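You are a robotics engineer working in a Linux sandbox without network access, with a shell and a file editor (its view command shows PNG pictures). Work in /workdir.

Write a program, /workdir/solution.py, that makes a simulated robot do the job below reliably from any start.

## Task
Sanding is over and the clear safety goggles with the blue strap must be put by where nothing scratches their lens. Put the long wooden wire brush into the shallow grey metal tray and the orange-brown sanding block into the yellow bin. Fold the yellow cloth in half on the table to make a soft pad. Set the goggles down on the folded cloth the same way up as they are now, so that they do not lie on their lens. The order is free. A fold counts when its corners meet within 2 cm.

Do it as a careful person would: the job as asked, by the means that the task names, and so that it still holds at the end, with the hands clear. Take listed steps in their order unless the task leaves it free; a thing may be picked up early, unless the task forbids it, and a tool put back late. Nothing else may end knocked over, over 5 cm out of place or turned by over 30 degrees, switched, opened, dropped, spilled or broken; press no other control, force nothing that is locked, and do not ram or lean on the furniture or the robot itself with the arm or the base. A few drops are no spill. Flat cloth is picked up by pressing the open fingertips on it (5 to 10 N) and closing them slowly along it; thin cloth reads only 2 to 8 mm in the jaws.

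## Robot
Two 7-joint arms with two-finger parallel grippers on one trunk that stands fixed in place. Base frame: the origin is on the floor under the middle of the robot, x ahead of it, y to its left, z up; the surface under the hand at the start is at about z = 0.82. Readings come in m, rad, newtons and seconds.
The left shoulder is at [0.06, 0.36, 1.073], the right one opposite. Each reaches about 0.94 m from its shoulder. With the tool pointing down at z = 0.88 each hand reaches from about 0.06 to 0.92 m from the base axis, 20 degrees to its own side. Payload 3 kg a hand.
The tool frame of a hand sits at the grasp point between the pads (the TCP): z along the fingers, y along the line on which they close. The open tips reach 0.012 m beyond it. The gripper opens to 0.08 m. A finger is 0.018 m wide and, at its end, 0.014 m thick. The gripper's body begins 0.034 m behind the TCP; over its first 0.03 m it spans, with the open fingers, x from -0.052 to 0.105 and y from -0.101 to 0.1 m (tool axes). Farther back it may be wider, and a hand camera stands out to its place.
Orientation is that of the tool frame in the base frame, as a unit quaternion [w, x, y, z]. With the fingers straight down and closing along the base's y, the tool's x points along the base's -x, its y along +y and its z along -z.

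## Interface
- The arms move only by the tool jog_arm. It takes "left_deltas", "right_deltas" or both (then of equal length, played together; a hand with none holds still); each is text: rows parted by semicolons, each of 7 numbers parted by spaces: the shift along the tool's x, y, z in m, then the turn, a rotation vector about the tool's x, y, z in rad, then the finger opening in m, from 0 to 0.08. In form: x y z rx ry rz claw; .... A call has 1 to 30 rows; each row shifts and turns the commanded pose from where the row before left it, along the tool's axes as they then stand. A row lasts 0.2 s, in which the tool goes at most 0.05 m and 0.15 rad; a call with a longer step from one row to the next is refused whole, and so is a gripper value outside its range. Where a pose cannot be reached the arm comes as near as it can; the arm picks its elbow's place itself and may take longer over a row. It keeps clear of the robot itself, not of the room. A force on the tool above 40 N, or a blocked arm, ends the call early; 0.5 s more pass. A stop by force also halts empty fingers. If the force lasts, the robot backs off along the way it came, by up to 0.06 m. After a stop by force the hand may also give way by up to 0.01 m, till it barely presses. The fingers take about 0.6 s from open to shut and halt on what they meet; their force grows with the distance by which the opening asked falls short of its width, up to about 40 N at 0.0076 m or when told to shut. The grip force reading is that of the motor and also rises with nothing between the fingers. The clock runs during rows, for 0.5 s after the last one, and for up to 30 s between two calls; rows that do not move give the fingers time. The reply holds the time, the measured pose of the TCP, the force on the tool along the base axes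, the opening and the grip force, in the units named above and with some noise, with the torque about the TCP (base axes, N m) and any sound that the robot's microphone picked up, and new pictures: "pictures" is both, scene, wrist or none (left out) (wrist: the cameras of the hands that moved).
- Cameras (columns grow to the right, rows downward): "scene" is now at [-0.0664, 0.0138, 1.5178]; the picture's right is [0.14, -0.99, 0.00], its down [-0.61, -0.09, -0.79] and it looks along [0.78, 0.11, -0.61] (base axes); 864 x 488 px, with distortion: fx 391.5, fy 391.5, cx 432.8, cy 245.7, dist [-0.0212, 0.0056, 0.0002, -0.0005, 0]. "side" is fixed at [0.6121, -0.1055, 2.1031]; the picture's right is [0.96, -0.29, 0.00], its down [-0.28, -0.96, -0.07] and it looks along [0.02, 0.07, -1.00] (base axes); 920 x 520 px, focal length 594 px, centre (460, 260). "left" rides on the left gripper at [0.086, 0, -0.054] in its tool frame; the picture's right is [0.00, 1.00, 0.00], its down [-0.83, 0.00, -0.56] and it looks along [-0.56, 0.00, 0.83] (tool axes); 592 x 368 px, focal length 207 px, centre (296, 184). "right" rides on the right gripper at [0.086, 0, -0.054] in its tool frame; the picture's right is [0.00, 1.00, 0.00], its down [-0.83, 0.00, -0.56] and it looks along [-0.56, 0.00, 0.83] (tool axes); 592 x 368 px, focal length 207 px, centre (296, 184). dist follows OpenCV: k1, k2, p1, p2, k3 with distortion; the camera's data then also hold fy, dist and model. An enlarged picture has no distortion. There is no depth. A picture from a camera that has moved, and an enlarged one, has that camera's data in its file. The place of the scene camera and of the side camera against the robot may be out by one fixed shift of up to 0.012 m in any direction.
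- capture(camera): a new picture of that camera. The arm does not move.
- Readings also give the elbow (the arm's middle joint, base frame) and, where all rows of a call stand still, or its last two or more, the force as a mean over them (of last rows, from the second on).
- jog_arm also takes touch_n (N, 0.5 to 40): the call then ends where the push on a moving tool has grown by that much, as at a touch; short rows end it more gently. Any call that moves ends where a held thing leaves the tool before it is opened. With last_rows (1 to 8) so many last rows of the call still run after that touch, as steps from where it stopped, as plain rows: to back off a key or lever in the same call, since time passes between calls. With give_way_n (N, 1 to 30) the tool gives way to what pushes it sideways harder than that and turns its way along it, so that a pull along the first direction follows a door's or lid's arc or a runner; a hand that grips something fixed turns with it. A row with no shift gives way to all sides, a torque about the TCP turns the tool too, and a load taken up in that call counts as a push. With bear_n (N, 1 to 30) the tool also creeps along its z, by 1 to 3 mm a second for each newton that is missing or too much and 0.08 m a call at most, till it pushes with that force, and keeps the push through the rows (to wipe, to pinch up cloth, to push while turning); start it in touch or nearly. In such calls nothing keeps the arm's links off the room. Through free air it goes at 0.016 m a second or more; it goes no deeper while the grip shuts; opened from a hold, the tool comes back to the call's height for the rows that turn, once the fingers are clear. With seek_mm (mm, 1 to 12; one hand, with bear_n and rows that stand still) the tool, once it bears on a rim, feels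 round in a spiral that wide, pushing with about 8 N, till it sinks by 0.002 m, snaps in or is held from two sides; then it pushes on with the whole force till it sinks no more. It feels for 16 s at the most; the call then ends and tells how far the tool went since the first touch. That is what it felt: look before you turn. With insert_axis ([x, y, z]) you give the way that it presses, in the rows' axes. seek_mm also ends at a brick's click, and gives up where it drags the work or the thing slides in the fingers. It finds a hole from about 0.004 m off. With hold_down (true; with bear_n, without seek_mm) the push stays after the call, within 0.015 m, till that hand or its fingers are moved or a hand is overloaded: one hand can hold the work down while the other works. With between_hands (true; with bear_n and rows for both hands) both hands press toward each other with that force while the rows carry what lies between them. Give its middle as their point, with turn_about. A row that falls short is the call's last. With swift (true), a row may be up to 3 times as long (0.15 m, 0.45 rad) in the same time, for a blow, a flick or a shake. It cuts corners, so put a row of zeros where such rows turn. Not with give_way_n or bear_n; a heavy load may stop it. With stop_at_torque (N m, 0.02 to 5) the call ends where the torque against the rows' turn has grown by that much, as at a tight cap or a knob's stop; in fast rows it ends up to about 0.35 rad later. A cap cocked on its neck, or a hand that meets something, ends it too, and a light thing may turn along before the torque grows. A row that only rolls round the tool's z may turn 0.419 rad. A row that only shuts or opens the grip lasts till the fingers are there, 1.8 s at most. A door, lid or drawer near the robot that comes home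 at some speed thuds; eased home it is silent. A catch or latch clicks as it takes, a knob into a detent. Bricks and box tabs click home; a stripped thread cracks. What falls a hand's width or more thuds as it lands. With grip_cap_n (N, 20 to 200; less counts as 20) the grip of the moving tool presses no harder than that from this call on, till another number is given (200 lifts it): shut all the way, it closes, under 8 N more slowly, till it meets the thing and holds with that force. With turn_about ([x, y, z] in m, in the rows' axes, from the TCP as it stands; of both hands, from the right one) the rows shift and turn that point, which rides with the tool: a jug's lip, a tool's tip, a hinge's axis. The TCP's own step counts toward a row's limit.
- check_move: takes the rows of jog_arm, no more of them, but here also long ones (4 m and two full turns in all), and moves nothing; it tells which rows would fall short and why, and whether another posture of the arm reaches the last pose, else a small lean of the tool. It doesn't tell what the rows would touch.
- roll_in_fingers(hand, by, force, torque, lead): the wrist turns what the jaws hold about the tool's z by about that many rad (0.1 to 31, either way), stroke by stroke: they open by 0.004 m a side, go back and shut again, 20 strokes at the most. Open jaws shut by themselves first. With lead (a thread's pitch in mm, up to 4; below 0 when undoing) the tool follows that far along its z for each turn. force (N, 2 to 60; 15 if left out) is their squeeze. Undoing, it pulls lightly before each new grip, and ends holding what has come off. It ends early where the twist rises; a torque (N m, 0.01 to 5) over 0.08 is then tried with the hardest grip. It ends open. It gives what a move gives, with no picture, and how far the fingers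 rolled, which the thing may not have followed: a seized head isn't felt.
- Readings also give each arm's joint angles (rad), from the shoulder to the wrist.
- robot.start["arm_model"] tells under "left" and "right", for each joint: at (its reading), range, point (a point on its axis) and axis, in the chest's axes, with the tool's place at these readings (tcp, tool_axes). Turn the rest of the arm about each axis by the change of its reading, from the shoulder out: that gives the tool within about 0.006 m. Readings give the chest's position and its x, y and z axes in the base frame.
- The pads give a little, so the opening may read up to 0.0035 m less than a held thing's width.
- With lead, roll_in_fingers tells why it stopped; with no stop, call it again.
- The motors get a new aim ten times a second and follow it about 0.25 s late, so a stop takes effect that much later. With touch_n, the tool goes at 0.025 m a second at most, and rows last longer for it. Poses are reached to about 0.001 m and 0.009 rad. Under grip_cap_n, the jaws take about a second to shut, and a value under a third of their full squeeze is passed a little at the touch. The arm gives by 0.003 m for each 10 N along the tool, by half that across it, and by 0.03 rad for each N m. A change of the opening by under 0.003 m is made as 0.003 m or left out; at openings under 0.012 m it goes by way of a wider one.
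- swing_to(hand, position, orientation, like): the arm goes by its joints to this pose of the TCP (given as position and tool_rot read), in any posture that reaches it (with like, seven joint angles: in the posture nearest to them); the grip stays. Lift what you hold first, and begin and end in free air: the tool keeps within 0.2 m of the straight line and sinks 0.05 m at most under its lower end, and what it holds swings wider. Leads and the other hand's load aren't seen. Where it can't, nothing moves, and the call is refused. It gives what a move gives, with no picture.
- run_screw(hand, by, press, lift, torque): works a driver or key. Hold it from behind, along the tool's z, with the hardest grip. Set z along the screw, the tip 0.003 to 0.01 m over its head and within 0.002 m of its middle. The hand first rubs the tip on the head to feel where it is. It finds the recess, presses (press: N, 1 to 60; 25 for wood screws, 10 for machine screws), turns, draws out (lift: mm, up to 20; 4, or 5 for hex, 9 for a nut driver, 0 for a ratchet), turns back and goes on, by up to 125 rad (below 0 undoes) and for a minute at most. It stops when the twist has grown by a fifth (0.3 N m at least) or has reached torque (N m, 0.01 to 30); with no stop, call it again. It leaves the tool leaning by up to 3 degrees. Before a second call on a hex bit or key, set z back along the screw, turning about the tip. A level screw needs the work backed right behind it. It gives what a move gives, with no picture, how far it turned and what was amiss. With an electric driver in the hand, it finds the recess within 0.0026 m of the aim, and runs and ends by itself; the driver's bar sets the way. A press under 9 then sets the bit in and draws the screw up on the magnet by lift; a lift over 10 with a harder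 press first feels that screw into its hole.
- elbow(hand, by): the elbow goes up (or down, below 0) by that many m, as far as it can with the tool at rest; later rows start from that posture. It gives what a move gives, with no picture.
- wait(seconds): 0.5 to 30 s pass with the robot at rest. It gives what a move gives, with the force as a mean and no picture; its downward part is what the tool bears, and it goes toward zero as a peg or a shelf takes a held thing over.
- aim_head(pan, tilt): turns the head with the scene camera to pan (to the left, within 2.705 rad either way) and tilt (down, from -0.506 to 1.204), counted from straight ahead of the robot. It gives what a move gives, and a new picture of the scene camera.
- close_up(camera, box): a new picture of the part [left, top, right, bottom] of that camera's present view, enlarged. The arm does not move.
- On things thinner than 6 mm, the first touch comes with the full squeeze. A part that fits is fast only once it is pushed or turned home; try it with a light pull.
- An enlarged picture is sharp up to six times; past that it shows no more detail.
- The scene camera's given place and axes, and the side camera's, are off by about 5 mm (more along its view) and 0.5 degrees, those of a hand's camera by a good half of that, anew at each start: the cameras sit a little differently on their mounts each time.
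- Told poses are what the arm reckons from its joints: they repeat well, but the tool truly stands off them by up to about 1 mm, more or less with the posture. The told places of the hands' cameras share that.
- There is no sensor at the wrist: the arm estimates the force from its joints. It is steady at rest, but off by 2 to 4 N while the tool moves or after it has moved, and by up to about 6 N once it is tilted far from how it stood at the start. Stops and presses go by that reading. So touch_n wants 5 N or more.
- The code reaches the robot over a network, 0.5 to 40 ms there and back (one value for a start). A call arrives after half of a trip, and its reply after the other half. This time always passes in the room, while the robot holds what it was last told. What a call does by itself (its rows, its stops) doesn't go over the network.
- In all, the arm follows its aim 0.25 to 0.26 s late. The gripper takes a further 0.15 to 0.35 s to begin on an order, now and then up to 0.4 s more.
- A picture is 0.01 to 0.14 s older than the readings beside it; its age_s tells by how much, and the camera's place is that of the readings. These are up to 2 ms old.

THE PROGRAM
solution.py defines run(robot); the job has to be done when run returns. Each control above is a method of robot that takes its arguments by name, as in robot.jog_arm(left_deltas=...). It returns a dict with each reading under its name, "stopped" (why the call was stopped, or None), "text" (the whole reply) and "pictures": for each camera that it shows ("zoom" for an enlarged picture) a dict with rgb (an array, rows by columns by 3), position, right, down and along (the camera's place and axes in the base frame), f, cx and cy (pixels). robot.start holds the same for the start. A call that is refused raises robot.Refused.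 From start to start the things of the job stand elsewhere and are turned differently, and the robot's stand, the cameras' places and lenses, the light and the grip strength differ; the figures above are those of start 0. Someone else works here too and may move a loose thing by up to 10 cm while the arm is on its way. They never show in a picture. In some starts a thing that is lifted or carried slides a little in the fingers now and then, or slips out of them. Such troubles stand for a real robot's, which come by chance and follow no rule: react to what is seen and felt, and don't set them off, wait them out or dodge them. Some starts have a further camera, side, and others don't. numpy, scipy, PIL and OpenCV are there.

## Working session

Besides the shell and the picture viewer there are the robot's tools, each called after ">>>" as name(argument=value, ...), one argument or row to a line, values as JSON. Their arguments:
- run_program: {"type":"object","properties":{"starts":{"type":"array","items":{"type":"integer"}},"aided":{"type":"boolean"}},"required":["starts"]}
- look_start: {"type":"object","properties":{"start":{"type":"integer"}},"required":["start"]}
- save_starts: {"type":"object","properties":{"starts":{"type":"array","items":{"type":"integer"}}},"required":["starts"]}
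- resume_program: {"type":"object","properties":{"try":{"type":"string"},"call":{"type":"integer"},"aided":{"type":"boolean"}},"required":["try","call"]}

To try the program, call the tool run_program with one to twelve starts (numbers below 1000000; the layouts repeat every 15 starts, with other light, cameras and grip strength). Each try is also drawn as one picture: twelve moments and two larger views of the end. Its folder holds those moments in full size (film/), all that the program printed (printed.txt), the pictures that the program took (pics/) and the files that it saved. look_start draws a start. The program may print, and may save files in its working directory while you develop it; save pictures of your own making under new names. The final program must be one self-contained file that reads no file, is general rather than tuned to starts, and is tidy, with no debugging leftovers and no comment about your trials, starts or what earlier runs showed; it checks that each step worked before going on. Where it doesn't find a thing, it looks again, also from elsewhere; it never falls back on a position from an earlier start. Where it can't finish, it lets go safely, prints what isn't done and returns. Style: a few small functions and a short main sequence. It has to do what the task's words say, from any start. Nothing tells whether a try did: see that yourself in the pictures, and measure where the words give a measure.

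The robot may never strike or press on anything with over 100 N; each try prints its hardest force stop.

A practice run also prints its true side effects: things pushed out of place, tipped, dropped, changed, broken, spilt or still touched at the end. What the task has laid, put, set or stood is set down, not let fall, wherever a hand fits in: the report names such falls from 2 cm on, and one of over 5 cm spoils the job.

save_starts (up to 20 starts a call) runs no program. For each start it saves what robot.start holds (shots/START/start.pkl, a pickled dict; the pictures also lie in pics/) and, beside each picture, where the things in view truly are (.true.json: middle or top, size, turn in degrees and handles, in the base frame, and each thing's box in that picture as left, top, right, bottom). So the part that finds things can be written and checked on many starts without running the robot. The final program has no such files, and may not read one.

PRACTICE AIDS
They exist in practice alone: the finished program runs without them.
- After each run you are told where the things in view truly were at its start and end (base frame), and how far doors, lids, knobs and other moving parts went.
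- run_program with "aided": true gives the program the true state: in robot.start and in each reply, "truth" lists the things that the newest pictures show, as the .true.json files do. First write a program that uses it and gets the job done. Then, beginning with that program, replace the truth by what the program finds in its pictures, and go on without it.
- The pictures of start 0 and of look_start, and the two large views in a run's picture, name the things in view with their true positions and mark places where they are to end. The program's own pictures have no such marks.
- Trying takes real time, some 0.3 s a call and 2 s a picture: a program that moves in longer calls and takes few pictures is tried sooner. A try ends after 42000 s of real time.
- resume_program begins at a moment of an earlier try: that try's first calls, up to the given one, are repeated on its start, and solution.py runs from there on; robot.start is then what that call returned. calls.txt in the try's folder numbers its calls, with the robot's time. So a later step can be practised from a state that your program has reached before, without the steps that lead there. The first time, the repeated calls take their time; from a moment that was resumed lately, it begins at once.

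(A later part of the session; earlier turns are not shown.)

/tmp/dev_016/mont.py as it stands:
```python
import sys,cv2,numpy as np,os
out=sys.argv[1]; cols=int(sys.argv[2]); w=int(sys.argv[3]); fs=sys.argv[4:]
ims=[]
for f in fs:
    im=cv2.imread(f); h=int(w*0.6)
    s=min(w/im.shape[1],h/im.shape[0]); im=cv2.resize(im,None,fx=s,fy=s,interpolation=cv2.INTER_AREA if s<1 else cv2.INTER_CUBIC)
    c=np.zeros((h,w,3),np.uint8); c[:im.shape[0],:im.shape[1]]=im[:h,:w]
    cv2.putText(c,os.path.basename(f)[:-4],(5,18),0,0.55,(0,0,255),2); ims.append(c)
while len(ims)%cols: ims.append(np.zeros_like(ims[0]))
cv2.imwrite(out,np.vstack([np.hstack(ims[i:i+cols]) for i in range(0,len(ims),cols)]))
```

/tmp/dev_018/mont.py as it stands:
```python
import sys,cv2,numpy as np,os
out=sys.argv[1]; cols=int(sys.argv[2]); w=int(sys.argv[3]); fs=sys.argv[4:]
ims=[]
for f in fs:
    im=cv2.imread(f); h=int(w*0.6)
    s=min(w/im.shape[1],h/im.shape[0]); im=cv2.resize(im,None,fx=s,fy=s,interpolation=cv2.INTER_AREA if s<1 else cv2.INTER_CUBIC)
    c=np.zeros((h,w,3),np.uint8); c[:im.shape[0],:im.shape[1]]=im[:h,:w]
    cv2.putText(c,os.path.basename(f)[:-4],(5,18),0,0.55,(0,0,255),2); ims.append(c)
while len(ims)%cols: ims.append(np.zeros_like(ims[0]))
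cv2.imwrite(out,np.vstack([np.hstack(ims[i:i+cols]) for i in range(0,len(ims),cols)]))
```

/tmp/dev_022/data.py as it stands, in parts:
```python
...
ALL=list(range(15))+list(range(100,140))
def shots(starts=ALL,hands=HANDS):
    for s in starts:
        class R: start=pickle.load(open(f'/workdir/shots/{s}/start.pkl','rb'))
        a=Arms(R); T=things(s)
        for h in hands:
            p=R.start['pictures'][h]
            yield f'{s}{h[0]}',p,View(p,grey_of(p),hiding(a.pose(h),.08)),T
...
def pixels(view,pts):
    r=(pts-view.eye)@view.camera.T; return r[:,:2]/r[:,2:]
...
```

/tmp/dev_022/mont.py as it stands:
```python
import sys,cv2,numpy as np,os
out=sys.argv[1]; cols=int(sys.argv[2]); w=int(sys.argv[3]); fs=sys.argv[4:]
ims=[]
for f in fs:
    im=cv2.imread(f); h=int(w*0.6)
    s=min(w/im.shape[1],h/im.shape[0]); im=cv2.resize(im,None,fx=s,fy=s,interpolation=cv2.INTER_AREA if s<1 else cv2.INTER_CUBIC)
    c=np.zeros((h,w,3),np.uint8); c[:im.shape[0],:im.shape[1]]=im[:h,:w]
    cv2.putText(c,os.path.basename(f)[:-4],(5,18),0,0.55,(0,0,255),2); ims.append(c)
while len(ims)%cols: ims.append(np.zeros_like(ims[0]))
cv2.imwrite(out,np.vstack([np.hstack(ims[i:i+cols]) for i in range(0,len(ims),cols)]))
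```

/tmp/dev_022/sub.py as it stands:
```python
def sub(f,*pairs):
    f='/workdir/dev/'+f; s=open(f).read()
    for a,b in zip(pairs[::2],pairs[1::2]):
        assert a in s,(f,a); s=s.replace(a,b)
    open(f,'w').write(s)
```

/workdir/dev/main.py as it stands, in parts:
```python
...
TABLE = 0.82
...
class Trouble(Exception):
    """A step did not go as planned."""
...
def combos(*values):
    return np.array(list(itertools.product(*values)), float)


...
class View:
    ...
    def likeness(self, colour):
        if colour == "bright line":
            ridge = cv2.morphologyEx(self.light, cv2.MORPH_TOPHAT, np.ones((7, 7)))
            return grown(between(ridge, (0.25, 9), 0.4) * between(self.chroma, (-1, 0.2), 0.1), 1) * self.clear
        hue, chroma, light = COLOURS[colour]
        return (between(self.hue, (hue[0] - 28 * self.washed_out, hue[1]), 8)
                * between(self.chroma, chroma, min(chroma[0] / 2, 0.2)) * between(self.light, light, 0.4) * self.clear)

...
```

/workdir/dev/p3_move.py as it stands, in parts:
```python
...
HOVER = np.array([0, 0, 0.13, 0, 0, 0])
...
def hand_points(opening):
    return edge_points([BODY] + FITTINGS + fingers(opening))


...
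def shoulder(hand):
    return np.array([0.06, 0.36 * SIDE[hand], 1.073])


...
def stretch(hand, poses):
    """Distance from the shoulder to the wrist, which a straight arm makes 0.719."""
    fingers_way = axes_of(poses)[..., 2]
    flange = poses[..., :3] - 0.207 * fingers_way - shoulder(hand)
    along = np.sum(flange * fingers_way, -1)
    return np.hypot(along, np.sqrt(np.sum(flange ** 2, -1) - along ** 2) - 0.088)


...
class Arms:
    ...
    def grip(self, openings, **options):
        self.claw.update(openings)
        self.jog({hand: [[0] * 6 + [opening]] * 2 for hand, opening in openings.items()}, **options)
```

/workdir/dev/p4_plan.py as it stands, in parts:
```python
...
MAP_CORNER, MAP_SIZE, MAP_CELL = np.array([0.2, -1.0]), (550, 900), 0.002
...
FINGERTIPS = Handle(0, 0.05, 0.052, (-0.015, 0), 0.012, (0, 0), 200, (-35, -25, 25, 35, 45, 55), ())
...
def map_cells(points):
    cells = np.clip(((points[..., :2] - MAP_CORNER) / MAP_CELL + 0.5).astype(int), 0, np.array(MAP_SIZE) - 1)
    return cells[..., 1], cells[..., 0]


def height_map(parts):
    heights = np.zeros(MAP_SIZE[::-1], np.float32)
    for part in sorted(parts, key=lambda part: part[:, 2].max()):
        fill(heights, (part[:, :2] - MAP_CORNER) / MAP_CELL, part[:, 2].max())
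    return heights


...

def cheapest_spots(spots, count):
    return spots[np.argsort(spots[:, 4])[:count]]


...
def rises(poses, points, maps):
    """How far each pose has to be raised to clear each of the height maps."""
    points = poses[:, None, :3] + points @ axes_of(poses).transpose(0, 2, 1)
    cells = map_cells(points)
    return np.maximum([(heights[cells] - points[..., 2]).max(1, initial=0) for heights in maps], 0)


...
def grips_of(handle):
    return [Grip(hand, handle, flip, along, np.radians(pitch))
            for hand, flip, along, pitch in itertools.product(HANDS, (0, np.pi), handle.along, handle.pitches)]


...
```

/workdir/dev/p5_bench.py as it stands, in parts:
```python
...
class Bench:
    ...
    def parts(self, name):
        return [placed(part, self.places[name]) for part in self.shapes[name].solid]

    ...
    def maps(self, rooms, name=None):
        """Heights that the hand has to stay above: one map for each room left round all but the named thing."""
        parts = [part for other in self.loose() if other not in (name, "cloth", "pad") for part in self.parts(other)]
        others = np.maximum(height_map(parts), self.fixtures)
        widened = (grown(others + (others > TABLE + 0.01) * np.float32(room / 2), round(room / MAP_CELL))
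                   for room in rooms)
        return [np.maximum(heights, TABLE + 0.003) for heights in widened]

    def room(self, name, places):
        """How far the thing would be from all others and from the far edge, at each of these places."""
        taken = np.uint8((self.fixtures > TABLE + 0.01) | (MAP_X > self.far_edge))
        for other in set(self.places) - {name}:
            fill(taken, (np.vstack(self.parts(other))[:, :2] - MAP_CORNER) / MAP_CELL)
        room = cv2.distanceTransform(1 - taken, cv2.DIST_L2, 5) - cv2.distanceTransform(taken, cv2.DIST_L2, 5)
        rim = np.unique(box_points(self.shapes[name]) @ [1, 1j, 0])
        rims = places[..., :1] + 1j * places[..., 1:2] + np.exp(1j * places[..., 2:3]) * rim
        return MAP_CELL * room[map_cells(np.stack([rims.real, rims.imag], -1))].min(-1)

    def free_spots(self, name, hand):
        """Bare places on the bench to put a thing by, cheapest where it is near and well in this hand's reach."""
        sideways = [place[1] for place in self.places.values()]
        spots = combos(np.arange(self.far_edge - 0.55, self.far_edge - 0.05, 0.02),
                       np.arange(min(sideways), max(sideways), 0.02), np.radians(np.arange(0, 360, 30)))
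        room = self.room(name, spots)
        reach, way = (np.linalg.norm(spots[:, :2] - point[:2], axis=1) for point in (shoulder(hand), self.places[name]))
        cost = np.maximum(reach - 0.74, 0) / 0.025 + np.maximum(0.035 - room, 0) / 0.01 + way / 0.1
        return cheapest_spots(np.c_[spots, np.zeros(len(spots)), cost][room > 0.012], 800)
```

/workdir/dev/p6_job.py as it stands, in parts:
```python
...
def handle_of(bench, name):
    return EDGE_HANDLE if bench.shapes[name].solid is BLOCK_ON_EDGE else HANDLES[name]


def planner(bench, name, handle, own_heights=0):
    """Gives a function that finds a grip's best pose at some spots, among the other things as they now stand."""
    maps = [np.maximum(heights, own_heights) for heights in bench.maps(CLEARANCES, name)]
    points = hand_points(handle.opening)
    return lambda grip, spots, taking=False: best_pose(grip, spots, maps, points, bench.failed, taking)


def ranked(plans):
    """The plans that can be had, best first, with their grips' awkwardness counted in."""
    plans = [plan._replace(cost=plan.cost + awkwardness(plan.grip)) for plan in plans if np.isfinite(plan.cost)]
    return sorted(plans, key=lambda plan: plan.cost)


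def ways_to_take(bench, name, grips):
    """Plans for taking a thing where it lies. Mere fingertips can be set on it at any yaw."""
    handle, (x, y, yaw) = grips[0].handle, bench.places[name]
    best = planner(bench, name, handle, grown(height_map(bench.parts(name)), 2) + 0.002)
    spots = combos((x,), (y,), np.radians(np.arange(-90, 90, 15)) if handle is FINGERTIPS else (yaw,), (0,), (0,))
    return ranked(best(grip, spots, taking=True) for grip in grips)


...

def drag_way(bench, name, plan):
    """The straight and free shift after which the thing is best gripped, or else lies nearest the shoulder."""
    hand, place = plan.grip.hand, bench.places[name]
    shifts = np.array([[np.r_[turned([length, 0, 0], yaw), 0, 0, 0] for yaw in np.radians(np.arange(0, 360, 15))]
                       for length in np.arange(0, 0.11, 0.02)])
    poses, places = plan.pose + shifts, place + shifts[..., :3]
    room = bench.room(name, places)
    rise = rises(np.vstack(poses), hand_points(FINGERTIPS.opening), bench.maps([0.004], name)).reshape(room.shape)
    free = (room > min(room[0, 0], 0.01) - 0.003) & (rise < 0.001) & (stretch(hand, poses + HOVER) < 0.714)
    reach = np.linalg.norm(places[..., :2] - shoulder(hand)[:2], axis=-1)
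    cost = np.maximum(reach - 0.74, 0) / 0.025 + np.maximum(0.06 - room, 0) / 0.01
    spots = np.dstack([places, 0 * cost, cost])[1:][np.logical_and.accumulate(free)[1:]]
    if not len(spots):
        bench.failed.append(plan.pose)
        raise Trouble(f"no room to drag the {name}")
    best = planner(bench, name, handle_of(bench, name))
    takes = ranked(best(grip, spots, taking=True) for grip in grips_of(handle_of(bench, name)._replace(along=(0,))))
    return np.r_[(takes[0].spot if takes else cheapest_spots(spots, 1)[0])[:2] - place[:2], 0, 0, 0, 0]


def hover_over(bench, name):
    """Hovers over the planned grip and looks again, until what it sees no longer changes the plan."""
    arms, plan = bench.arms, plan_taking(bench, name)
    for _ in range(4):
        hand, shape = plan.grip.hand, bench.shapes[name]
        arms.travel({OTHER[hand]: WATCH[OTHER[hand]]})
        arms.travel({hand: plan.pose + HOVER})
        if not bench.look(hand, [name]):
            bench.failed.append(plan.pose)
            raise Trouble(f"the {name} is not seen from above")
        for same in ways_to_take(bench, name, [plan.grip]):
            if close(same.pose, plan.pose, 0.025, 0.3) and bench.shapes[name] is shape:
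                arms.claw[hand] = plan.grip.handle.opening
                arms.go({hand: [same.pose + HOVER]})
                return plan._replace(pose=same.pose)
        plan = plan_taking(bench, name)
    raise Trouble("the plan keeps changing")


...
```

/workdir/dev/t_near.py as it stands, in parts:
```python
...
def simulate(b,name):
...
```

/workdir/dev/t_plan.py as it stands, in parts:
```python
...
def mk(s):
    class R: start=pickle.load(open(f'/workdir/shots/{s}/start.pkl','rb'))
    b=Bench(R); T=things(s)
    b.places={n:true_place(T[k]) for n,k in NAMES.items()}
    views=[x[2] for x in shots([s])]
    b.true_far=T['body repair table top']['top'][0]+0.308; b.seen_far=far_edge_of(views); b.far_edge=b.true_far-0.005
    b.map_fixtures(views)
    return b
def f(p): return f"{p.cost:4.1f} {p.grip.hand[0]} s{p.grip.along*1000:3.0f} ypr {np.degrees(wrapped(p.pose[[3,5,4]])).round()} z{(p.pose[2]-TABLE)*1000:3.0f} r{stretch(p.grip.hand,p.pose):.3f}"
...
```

```bash
cd /workdir/dev && python3 - <<'E'
s=open('p6_job.py').read()
a=s.index('def drag_way('); b=s.index('def hover_over(')
s=s[:a]+'''def drag_way(bench, name, plan):
    """The straight and free shift after which the thing is best gripped, or else lies nearest the shoulder."""
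    hand, handle, place = plan.grip.hand, handle_of(bench, name), bench.places[name]
    lengths, yaws = combos(np.arange(0, 0.11, 0.02), np.radians(np.arange(0, 360, 15))).T
    shifts = np.c_[lengths * np.cos(yaws), lengths * np.sin(yaws), np.zeros((len(yaws), 4))]
    poses, places = plan.pose + shifts, place + shifts[:, :3]
    room, rise = bench.room(name, places), rises(poses, hand_points(FINGERTIPS.opening), bench.maps([0.004], name))[0]
    free = (room > min(room[0], 0.01) - 0.003) & (rise < 0.001) & (stretch(hand, poses + HOVER) < 0.714)
    free = np.logical_and.accumulate(free.reshape(len(set(lengths)), -1)).ravel() & (lengths > 0)
    if not free.any():
        bench.failed.append(plan.pose)
        raise Trouble(f"no room to drag the {name}")
    spots, best = as_spots(places, room, hand)[free], planner(bench, name, handle)
    takes = ranked(best(grip, spots, taking=True) for grip in grips_of(handle._replace(along=(0,))))
    return np.r_[(takes[0].spot if takes else cheapest_spots(spots, 1)[0])[:2] - place[:2], 0, 0, 0, 0]


'''+s[b:]
open('p6_job.py','w').write(s)
from sub import sub
sub('p4_plan.py','''def cheapest_spots(''','''def as_spots(places, room, hand):
    """Spots on the bench, which cost more where they are far from this hand's shoulder or have little room."""
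    reach = np.linalg.norm(places[:, :2] - shoulder(hand)[:2], axis=1)
    return np.c_[places, 0 * room, np.maximum(reach - 0.74, 0) / 0.025 + np.maximum(0.035 - room, 0) / 0.01]


def cheapest_spots(''')
sub('p5_bench.py','''        spots = combos(np.arange(self.far_edge - 0.55, self.far_edge - 0.05, 0.02),
                       np.arange(min(sideways), max(sideways), 0.02), np.radians(np.arange(0, 360, 30)))
        room = self.room(name, spots)
        reach, way = (np.linalg.norm(spots[:, :2] - point[:2], axis=1) for point in (shoulder(hand), self.places[name]))
        cost = np.maximum(reach - 0.74, 0) / 0.025 + np.maximum(0.035 - room, 0) / 0.01 + way / 0.1
        return cheapest_spots(np.c_[spots, np.zeros(len(spots)), cost][room > 0.012], 800)
''','''        places = combos(np.arange(self.far_edge - 0.55, self.far_edge - 0.05, 0.02),
                        np.arange(min(sideways), max(sideways), 0.02), np.radians(np.arange(0, 360, 30)))
        room = self.room(name, places)
        spots = as_spots(places, room, hand)[room > 0.012]
        spots[:, 4] += np.linalg.norm(spots[:, :2] - self.places[name][:2], axis=1) / 0.1
        return cheapest_spots(spots, 800)
''','''        rims = places[..., :1] + 1j * places[..., 1:2] + np.exp(1j * places[..., 2:3]) * rim
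        return MAP_CELL * room[map_cells(np.stack([rims.real, rims.imag], -1))].min(-1)''','''        rims = places[:, :1] + 1j * places[:, 1:2] + np.exp(1j * places[:, 2:]) * rim
        return MAP_CELL * room[map_cells(np.dstack([rims.real, rims.imag]))].min(1)''')
E
cd /workdir && sh dev/build.sh && timeout 300 python3 dev/t_plan.py '[13,14]' block,brush; (timeout 400 python3 dev/t_near.py 'range(0,8)' 8 > /tmp/n1.txt 2>&1 &) ; timeout 400 python3 dev/t_near.py 'range(8,15)' 8 > /tmp/n2.txt 2>&1; sleep 20; cat /tmp/n1.txt /tmp/n2.txt
```

```text
== 13 far err -0.016
   block DRAG  1.7 r s-15 ypr [ 15. -35.   0.] z 52 r0.692 by [-0.097 -0.026]
   block take  5.0 r s-36 ypr [-57.   0.   5.] z 23 r0.680 -> goal  4.4 r s-36 ypr [ 75.   0. -15.] z 29 r0.704 (0.2s)
   brush take  2.6 l s-53 ypr [-14. -15.   0.] z 25 r0.628 -> goal  1.6 l s-53 ypr [-90. -15.   8.] z 29 r0.685 (0.1s)
== 14 far err -0.003
   block take  1.2 r s 36 ypr [97.  0.  0.] z 23 r0.616 -> goal  0.8 r s 36 ypr [-24.   0.   0.] z 29 r0.658 (0.5s)
   brush take  3.6 l s 53 ypr [ 21. -15.  -8.] z 25 r0.697 -> goal  1.6 l s 53 ypr [-90. -15.   8.] z 29 r0.683 (0.1s)
0 [ 0.882 -0.167  1.444] gap 15 True drag([15, -25, 0],[-77, 21]) goal 0s
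1 [ 0.931 -0.154  2.282] gap 15 False no hand reaches the block 0s
1 [ 0.941 -0.171  1.98 ] gap 6 False no hand reaches the block 0s
1 [ 0.915 -0.111  0.006] gap 48 True drag([150, 45, 0],[-100, 0]) goal 1s
1 [ 0.855 -0.139  1.206] gap 9 True drag([-30, -25, 0],[-69, 40]) goal 0s
1 [ 0.89  -0.109  0.731] gap 35 True drag([-15, -35, 0],[-100, 0]) goal 0s
3 [ 0.875 -0.123  1.346] gap 8 True drag([135, 45, 0],[-71, 71]) goal 0s
3 [ 0.891 -0.139  0.044] gap 16 True drag([135, 55, 0],[-71, 71]) goal 1s
3 [ 0.714 -0.149  1.232] gap 8 True drag([-75, -25, 0],[-58, 16]) goal 1s
3 [ 0.778 -0.156  0.14 ] gap 16 False drag([105, 25, 0],[-17, -10]) drag([90, 25, 0],[19, 5]) drag([105, 25, 0],[-19, -5]) drag([90, 25, 0],[19, 5]) drag([105, 25, 0],[-19, -5]) drag([90, 25, 0],[19, 5]) 1s
4 [ 0.812 -0.202  0.115] gap 36 True drag([-45, -25, 0],[-16, 58]) goal 1s
4 [ 0.743 -0.258  1.574] gap 4 True drag([-15, -25, 0],[26, 97]) goal 0s
4 [ 0.862 -0.181  0.992] gap 48 True drag([-45, -25, 0],[-69, 40]) goal 0s
5 [ 0.919 -0.329  1.619] gap 25 True drag([15, -25, 0],[-50, 87]) goal 0s
5 [ 0.856 -0.34   2.956] gap 20 True drag([-60, -25, 0],[-71, 71]) goal 1s
5 [ 0.896 -0.322  1.517] gap 23 True drag([-45, -25, 0],[-97, 26]) goal 1s
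6 [ 0.923 -0.159  3.059] gap 34 True drag([-165, 35, 0],[-50, 87]) goal 1s
6 [ 0.912 -0.138  0.495] gap 41 True drag([-165, 35, 0],[-50, 87]) goal 0s
6 [ 0.898 -0.121  2.993] gap 42 True drag([15, -25, 0],[-71, 71]) goal 0s
6 [ 0.885 -0.162  1.866] gap 13 True drag([45, -25, 0],[10, 17]) drag([45, -25, 0],[-17, 10]) drag([60, -25, 0],[-14, 14]) drag([30, -25, 0],[-57, 57]) goal 1s
6 [ 0.933 -0.22   2.75 ] gap 10 False no hand reaches the block 0s
6 [ 0.888 -0.14   1.9  ] gap 31 False drag([45, -25, 0],[17, -10]) drag([45, -35, 0],[-14, 14]) drag([45, -25, 0],[14, -14]) drag([45, -35, 0],[-14, 14]) drag([45, -25, 0],[14, -14]) drag([45, -35, 0],[-14, 14]) 1s
7 [ 0.675 -0.255  0.63 ] gap 11 True drag([-15, -25, 0],[-30, 52]) goal 0s
7 [ 0.687 -0.265  0.944] gap 9 True drag([-15, -25, 0],[-57, 57]) goal 0s
Counter({True: 59, False: 5})
8 [ 0.85  -0.06   1.977] gap 48 True drag([0, -25, 0],[-100, 0]) goal 1s
8 [ 0.863 -0.096  1.937] gap 12 True drag([-15, -25, 0],[-97, 26]) goal 1s
9 [ 0.753 -0.131  3.132] gap 6 True drag([90, 25, 0],[-26, 97]) goal 1s
10 [ 0.703 -0.336  1.342] gap 14 True drag([-15, -25, 0],[-69, 40]) goal 1s
11 [ 0.913 -0.234  1.306] gap 46 True drag([-30, -35, 0],[-87, 50]) goal 1s
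11 [ 0.904 -0.262  0.441] gap 28 True drag([-45, -35, 0],[-71, 71]) goal 1s
11 [ 0.916 -0.264  1.791] gap 18 True drag([135, 45, 0],[-87, 50]) goal 1s
11 [ 0.903 -0.26   0.831] gap 20 True drag([-45, -35, 0],[-71, 71]) goal 1s
14 [ 0.886 -0.232  1.665] gap 20 True drag([-15, -25, 0],[-71, 71]) goal 1s
14 [ 0.718 -0.383  1.235] gap 4 True drag([-15, -25, 0],[0, 100]) relay goal 2s
14 [ 0.741 -0.29   0.65 ] gap 4 True drag([-15, -25, 0],[0, 100]) goal 0s
14 [ 0.72  -0.328  1.114] gap 26 True drag([-15, -25, 0],[26, 97]) goal 0s
Counter({True: 56})
```

```bash
cd /workdir && cat > /tmp/dbg.py <<'E'
import sys; sys.path.insert(0,'/workdir/dev')
from t_plan import *
for s,p in ((3,[0.778,-0.156,0.14]),(6,[0.888,-0.14,1.9]),(6,[0.933,-0.22,2.75]),(1,[0.931,-0.154,2.282])):
    b=mk(s); b.places['block']=np.array(p); print('==',s,p,'bin',b.places['bin'].round(3),'far',round(b.far_edge,3))
    plans=ways_to_take(b,'block',grips_of(FINGERTIPS))
    for plan in plans[:8]:
        try: w=(drag_way(b,'block',plan)[:2]*1000).round()
        except Trouble as e: w=e
        print('  ',f(plan),w)
E
python3 /tmp/dbg.py
```

```text
== 3 [0.778, -0.156, 0.14] bin [ 0.784 -0.283 -1.379] far 0.963
    4.2 r s  0 ypr [105.  25.   0.] z 61 r0.665 [-17. -10.]
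    4.3 r s-15 ypr [105. -25.   0.] z 61 r0.661 [-17. -10.]
    4.3 r s-15 ypr [105.  25.   0.] z 61 r0.667 [-17. -10.]
    4.3 r s  0 ypr [-60. -25.   0.] z 61 r0.642 [-17. -10.]
    4.4 r s-15 ypr [-60. -25.   0.] z 61 r0.640 [-17. -10.]
    4.8 r s  0 ypr [105.  35.   0.] z 61 r0.670 [-17. -10.]
    4.8 r s-15 ypr [105. -35.   0.] z 61 r0.664 [-17. -10.]
    4.8 r s-15 ypr [105.  35.   0.] z 61 r0.673 [-17. -10.]
== 6 [0.888, -0.14, 1.9] bin [ 0.827 -0.309  0.716] far 1.013
    2.2 r s-15 ypr [ 45. -25.   0.] z 52 r0.689 [ 17. -10.]
    3.5 r s-15 ypr [ 45. -35.   0.] z 55 r0.670 [ 17. -10.]
    6.5 r s  0 ypr [ 45. -25.   0.] z 58 r0.701 [ 10. -17.]
== 6 [0.933, -0.22, 2.75] bin [ 0.827 -0.309  0.716] far 1.013
== 1 [0.931, -0.154, 2.282] bin [ 0.888 -0.324  0.489] far 1.013
```

```bash
cd /workdir && cat > /tmp/dbg.py <<'E'
import sys; sys.path.insert(0,'/workdir/dev')
from t_plan import *
np.set_printoptions(linewidth=200)
for s,p in ((3,[0.778,-0.156,0.14]),(6,[0.888,-0.14,1.9])):
    b=mk(s); b.places['block']=np.array(p); print('==',s,p,{k:v.round(2).tolist() for k,v in b.places.items()})
    plan=ways_to_take(b,'block',grips_of(FINGERTIPS))[0]; name='block'; hand=plan.grip.hand; place=b.places[name]; bench=b
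    lengths, yaws = combos(np.arange(0, 0.11, 0.02), np.radians(np.arange(0, 360, 15))).T
    shifts = np.c_[lengths * np.cos(yaws), lengths * np.sin(yaws), np.zeros((len(yaws), 4))]
    poses, places = plan.pose + shifts, place + shifts[:, :3]
    room, rise = bench.room(name, places), rises(poses, hand_points(FINGERTIPS.opening), bench.maps([0.004], name))[0]
    print((room*1000).round().astype(int).reshape(6,-1)); print((rise*1000).round().astype(int).reshape(6,-1)); print((stretch(hand,poses+HOVER)*1000).round().astype(int).reshape(6,-1))
E
python3 /tmp/dbg.py
```

```text
== 3 [0.778, -0.156, 0.14] {'brush': [0.83, 0.21, 1.31], 'block': [0.78, -0.16, 0.14], 'goggles': [0.53, 0.4, 2.34], 'tray': [0.5, -0.28, 1.57], 'bin': [0.78, -0.28, -1.38], 'cloth': [0.55, 0.08, -0.02]}
[[  4   4   4   4   4   4   4   4   4   4   4   4   4   4   4   4   4   4   4   4   4   4   4   4]
 [  6  -2  -6 -10  -8  -4  -6  -6  -6  -2  -6  -6  -2   6   8   4  -2  -4  -6  -6  -4  -2   2   6]
 [ -8 -12  -6  -6 -10 -14 -10 -12 -10 -13  -6  -8  -4 -10  -8 -10 -15 -21 -25 -25 -23 -18 -12  -8]
 [ -6  -6 -10 -13  -4   8  11  10   6  -2 -12 -10 -10 -10  -8 -19 -31 -40 -45 -45 -42 -34 -24 -10]
 [ -2   2   6   3  14  24  31  25  13  15   2  -6  -2   2 -12 -30 -47 -59 -64 -64 -58 -50 -35 -17]
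 [  2  22  21  22  32  44  42  16  -6   8  13  14  20   8 -18 -42 -62 -76 -74 -74 -77 -65 -47 -25]]
[[ 0  0  0  0  0  0  0  0  0  0  0  0  0  0  0  0  0  0  0  0  0  0  0  0]
 [ 0  0  0  0  0  0  0  0  0  0  0  0  0  0  0  0  0  0  0  0  0  0  0  0]
 [ 0  0  0  0  0  0  0  0  0  0  0  0  0  0  0  0  0 48 51 51 51 48  0  0]
 [ 0  0  0  0  0  0  0  0  0  0  0  0  0  0  0 48 53 56 56 56 56 56 51  0]
 [ 0  0  0  0  0  0  0  0  0  0  0  0  0  0  0 53 56 28 19 19 21 42 56 48]
 [ 0  0  0  0  0  0  0  0  0  0  0  0  0  0 48 56 21 19 18 19 19 19 56 53]]
[[677 677 677 677 677 677 677 677 677 677 677 677 677 677 677 677 677 677 677 677 677 677 677 677]
 [695 697 697 696 693 690 685 680 675 670 666 662 659 658 658 659 662 665 670 675 680 685 689 693]
 [714 716 716 714 709 702 694 684 674 664 654 647 641 638 638 641 646 654 663 673 683 693 701 709]
 [732 736 736 732 725 715 702 688 673 658 644 632 624 619 619 623 631 642 656 671 687 701 714 725]
 [750 755 755 751 742 728 712 693 672 652 633 617 606 600 599 605 616 632 650 670 691 710 727 741]
 [769 775 775 769 758 742 721 698 672 647 623 603 588 581 580 587 601 621 644 670 695 719 740 757]]
== 6 [0.888, -0.14, 1.9] {'brush': [0.93, 0.14, -3.05], 'block': [0.89, -0.14, 1.9], 'goggles': [0.51, 0.36, 0.3], 'tray': [0.6, -0.3, 1.57], 'bin': [0.83, -0.31, 0.72], 'cloth': [0.6, 0.03, -0.02]}
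[[ 31  31  31  31  31  31  31  31  31  31  31  31  31  31  31  31  31  31  31  31  31  31  31  31]
 [ 46  49  50  51  50  48  45  40  36  30  24  20  17  14  11  12  14  16  18  22  28  33  37  42]
 [ 38  40  44  50  58  65  58  48  40  27  17   8   2  -6 -10 -10  -7  -3   6  14  24  34  44  40]
 [ 18  20  26  36  48  62  70  57  42  25  12  -3 -14 -22 -28 -30 -26 -20  -8   4  20  36  26  20]
 [ -4  -2   8  22  38  58  78  67  50  33  15   2 -16 -27 -47 -49 -44 -35 -21  -4  18  22   8  -2]
 [-24 -20 -10   8  28  52  78  80  62  42  26  11 -10 -29 -49 -68 -63 -51 -34 -13  14   8 -10 -20]]
[[ 0  0  0  0  0  0  0  0  0  0  0  0  0  0  0  0  0  0  0  0  0  0  0  0]
 [ 6 12 12 27 12 12 46 46 46 46 46 46 46  0  0  0  0  0  0  0  0  0  1  6]
 [39 46 46 46 46 46 46 46 46 46 46 46 46 46 28 28 28 28 28  0  0  0  6 27]
 [42 39 35 35 35 39 46  0  0  0  0 46 46 51 65 65 58 44 28 28  0  0 12 46]
 [35  0  0  0  0 32  0  0  0  0  5 28 51 65 65 60 62 65 51 28 13  0 33 46]
 [ 0  0  0  0  0  0  0  0  0  0 21 28 28 65 65 39 39 57 65 30 21  1 46 39]]
[[693 693 693 693 693 693 693 693 693 693 693 693 693 693 693 693 693 693 693 693 693 693 693 693]
 [712 713 712 709 706 702 697 692 687 682 678 675 673 673 674 676 680 684 689 694 699 704 708 711]
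 [732 732 731 726 720 711 702 691 681 672 663 657 654 653 655 660 667 676 686 696 706 715 723 729]
 [751 752 749 743 733 721 707 691 676 662 649 640 635 633 637 644 655 668 683 699 714 727 738 747]
 [771 772 768 760 748 731 712 692 671 652 635 623 615 614 618 628 643 661 681 702 722 739 754 765]
 [790 792 788 777 762 742 718 693 667 643 622 605 596 594 600 612 631 654 679 705 730 752 770 783]]
```

```bash
cd /workdir && cat > /tmp/dbg.py <<'E'
import sys; sys.path.insert(0,'/workdir/dev')
from t_plan import *
ims=[]
for s in (3,6,1,13):
    b=mk(s); H=np.maximum(b.fixtures,0); im=np.zeros(H.shape+(3,),np.uint8); im[H>TABLE+0.01]=(0,0,255)
    for n in b.places:
        m=height_map(b.parts(n))>0; im[m]=np.maximum(im[m],(0,200,0))
    im=cv2.rotate(im,cv2.ROTATE_90_COUNTERCLOCKWISE)[:,::-1].copy(); cv2.putText(im,str(s),(10,30),0,1,(255,255,255)); ims.append(cv2.resize(im,None,fx=.6,fy=.6))
cv2.imwrite('/tmp/fx.png',np.vstack([np.hstack(ims[:2]),np.hstack(ims[2:])]))
E
python3 /tmp/dbg.py; python3 dev/mont.py /tmp/m.jpg 2 592 shots/3/pics/000_right.png shots/3/pics/000_left.png shots/6/pics/000_right.png shots/6/pics/000_left.png
```

```text
(no output)
```

View /tmp/fx.png

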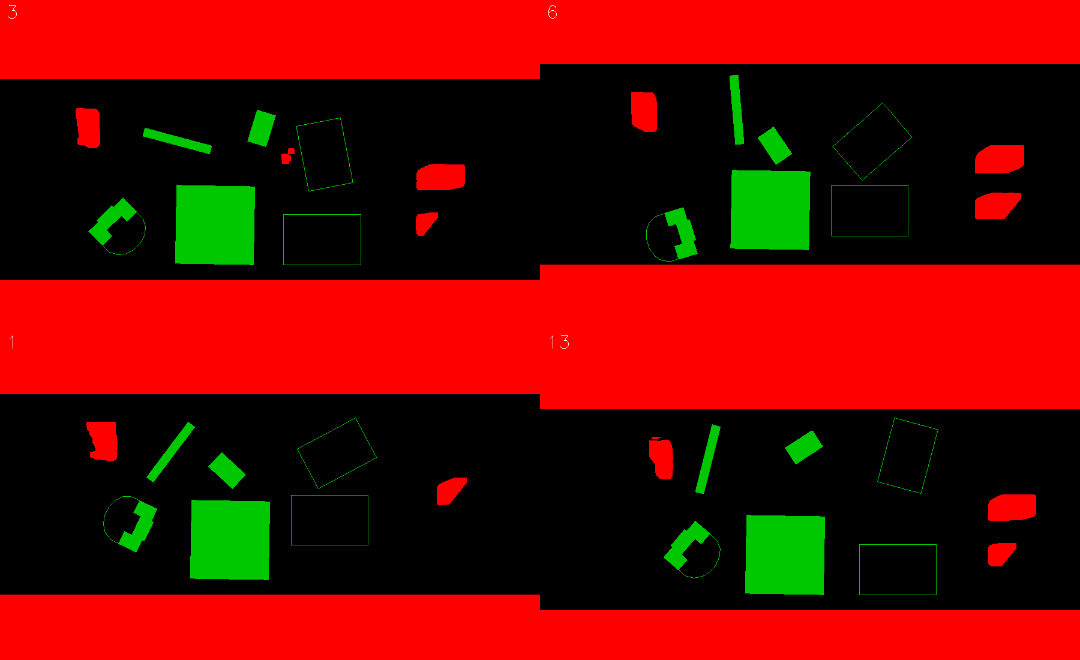

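View /tmp/m.jpg

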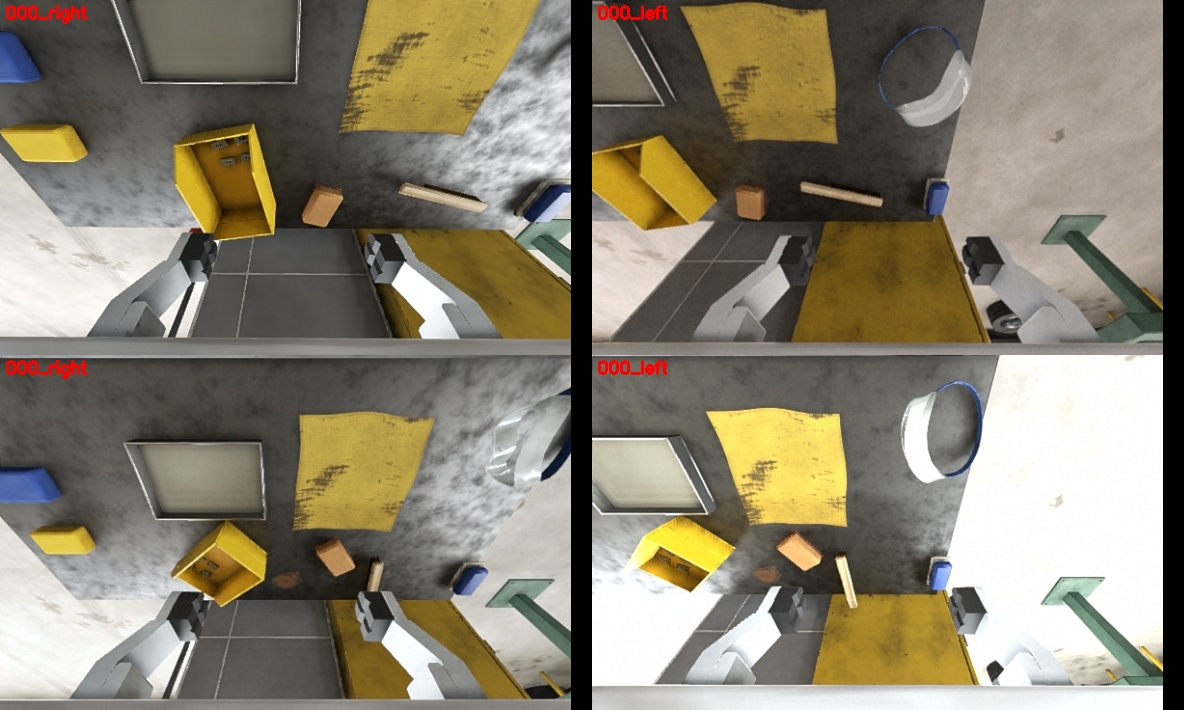

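```bash
cd /workdir && cat > /tmp/dbg.py <<'E'
import sys; sys.path.insert(0,'/workdir/dev')
from t_plan import *
for s in ALL:
    b=mk(s); m=np.uint8((abs(b.fixtures-TABLE-0.042)<1e-3))
    n,lab,st,c=cv2.connectedComponentsWithStats(m); d=cv2.distanceTransform(m,cv2.DIST_L2,5)
    bl=[(np.round(MAP_CORNER+c[i]*MAP_CELL,2).tolist(),int(2*d[lab==i].max()*2)) for i in range(1,n)]
    mid=[x for x in bl if b.places['bin'][1]-0.12<x[0][1]<b.places['brush'][1]+0.1 or x[1]<36]
    if mid: print(s,mid)
E
cat > dev/t_moved.py <<'E'
"""Things shifted by up to 10 cm: is there a way to the goal?"""
import sys,collections; sys.path.insert(0,'/workdir/dev')
from t_near import *
tot=collections.Counter()
for s in eval(sys.argv[1]):
    b=mk(s); rng=np.random.default_rng(s+50); P0=dict(b.places)
    for name in sys.argv[3].split(','):
        k=0
        while k<int(sys.argv[2]):
            b.places=dict(P0); a=rng.uniform(0,6.3); r=rng.uniform(.04,.1); p=P0[name]+[r*np.cos(a),r*np.sin(a),rng.uniform(-.4,.4)]
            if name=='goggles': c=b.places.pop('cloth'); b.places['pad']=c+[0.05,0,0]
            if name!='block': b.places['block']=b.places['bin'].copy()
            P=dict(b.places); b.places.pop('cloth',0)
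            if b.room(name,p[None])[0]<0.003: continue
            b.places=P; b.places[name]=p; k+=1; ok,out=simulate(b,name); tot[name,ok]+=1; tot[name,'drag']+=any('drag' in o for o in out)
            if not ok or len(out)>3: print(s,name,p.round(3),ok,*out,flush=True)
print(tot)
E
(python3 /tmp/dbg.py > /tmp/n0.txt 2>&1; timeout 450 python3 dev/t_moved.py 'range(0,7)' 12 block,brush > /tmp/n1.txt 2>&1) & timeout 500 python3 dev/t_moved.py 'range(7,15)' 12 block,brush > /tmp/n2.txt 2>&1; wait; cat /tmp/n0.txt /tmp/n1.txt /tmp/n2.txt
```

```text
3 [([0.78, -0.16], 29)]
10 [([0.52, -0.56], 30)]
13 [([0.94, 0.41], 8)]
14 [([0.57, -0.7], 25)]
101 [([0.83, -0.3], 20), ([0.88, -0.3], 40)]
102 [([0.52, -0.57], 28), ([0.8, 0.52], 26)]
103 [([0.94, 0.42], 4)]
107 [([0.53, -0.77], 31)]
108 [([0.74, -0.15], 59)]
110 [([0.68, -0.7], 25), ([0.74, -0.37], 48)]
114 [([0.78, -0.13], 34), ([0.89, 0.52], 12)]
116 [([0.9, -0.3], 33), ([0.83, -0.3], 20)]
118 [([0.87, -0.31], 28)]
121 [([0.82, -0.19], 45)]
122 [([0.89, 0.36], 8)]
123 [([0.75, -0.16], 50)]
124 [([0.94, 0.52], 4)]
125 [([0.73, -0.37], 48), ([0.94, 0.5], 4)]
129 [([0.89, 0.51], 4)]
131 [([0.83, -0.31], 20), ([0.89, -0.29], 46)]
133 [([0.86, -0.3], 20)]
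138 [([0.76, -0.16], 52)]
0 block [ 0.947 -0.062 -0.602] False no hand reaches the block
3 block [ 0.888 -0.15   2.931] False no hand reaches the block
Counter({('brush', True): 84, ('block', True): 82, ('block', 'drag'): 5, ('block', False): 2, ('brush', 'drag'): 0})
Counter({('block', True): 96, ('brush', True): 96, ('block', 'drag'): 16, ('brush', 'drag'): 0})
```

```bash
cd /workdir && cat > /tmp/dbg.py <<'E'
import sys; sys.path.insert(0,'/workdir/dev')
from t_plan import *
rows=[]
for s,xy in ((108,(0.74,-0.15)),(110,(0.74,-0.37)),(131,(0.89,-0.29))):
    row=[]
    for tag,p,v,T in shots([s]):
        u=pixels(v,np.array([[*xy,TABLE]]))[0].round().astype(int); im=p['rgb'][...,::-1].copy()
        if 0<=u[0]<592 and 0<=u[1]<368: print(tag,p['rgb'][u[1],u[0]],'hue',v.hue[u[1],u[0]].round(),'chroma',v.chroma[u[1],u[0]].round(2),'light',v.light[u[1],u[0]].round(2),[round(float(v.likeness(c)[u[1],u[0]]),2) for c in ('yellow','deep yellow','blue')])
        cv2.circle(im,tuple(map(int,u)),22,(0,0,255),1); row.append(im)
    rows.append(np.hstack(row))
cv2.imwrite('/tmp/fx.png',np.vstack(rows))
E
python3 /tmp/dbg.py
```

```text
108l [67 52 26] hue 19.0 chroma 0.54 light -0.01 [1.0, 0.0, 0.0]
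108r [59 54 42] hue 27.0 chroma 0.2 light -0.26 [0.0, 0.0, 0.0]
110l [79 62 28] hue 17.0 chroma 0.64 light -0.04 [1.0, 0.0, 0.0]
110r [66 55 36] hue 23.0 chroma 0.32 light -0.23 [0.01, 0.0, 0.0]
131l [67 51 25] hue 18.0 chroma 0.58 light -0.13 [0.93, 0.0, 0.0]
131r [34 32 26] hue 24.0 chroma 0.19 light -0.6 [0.0, 0.0, 0.0]
```

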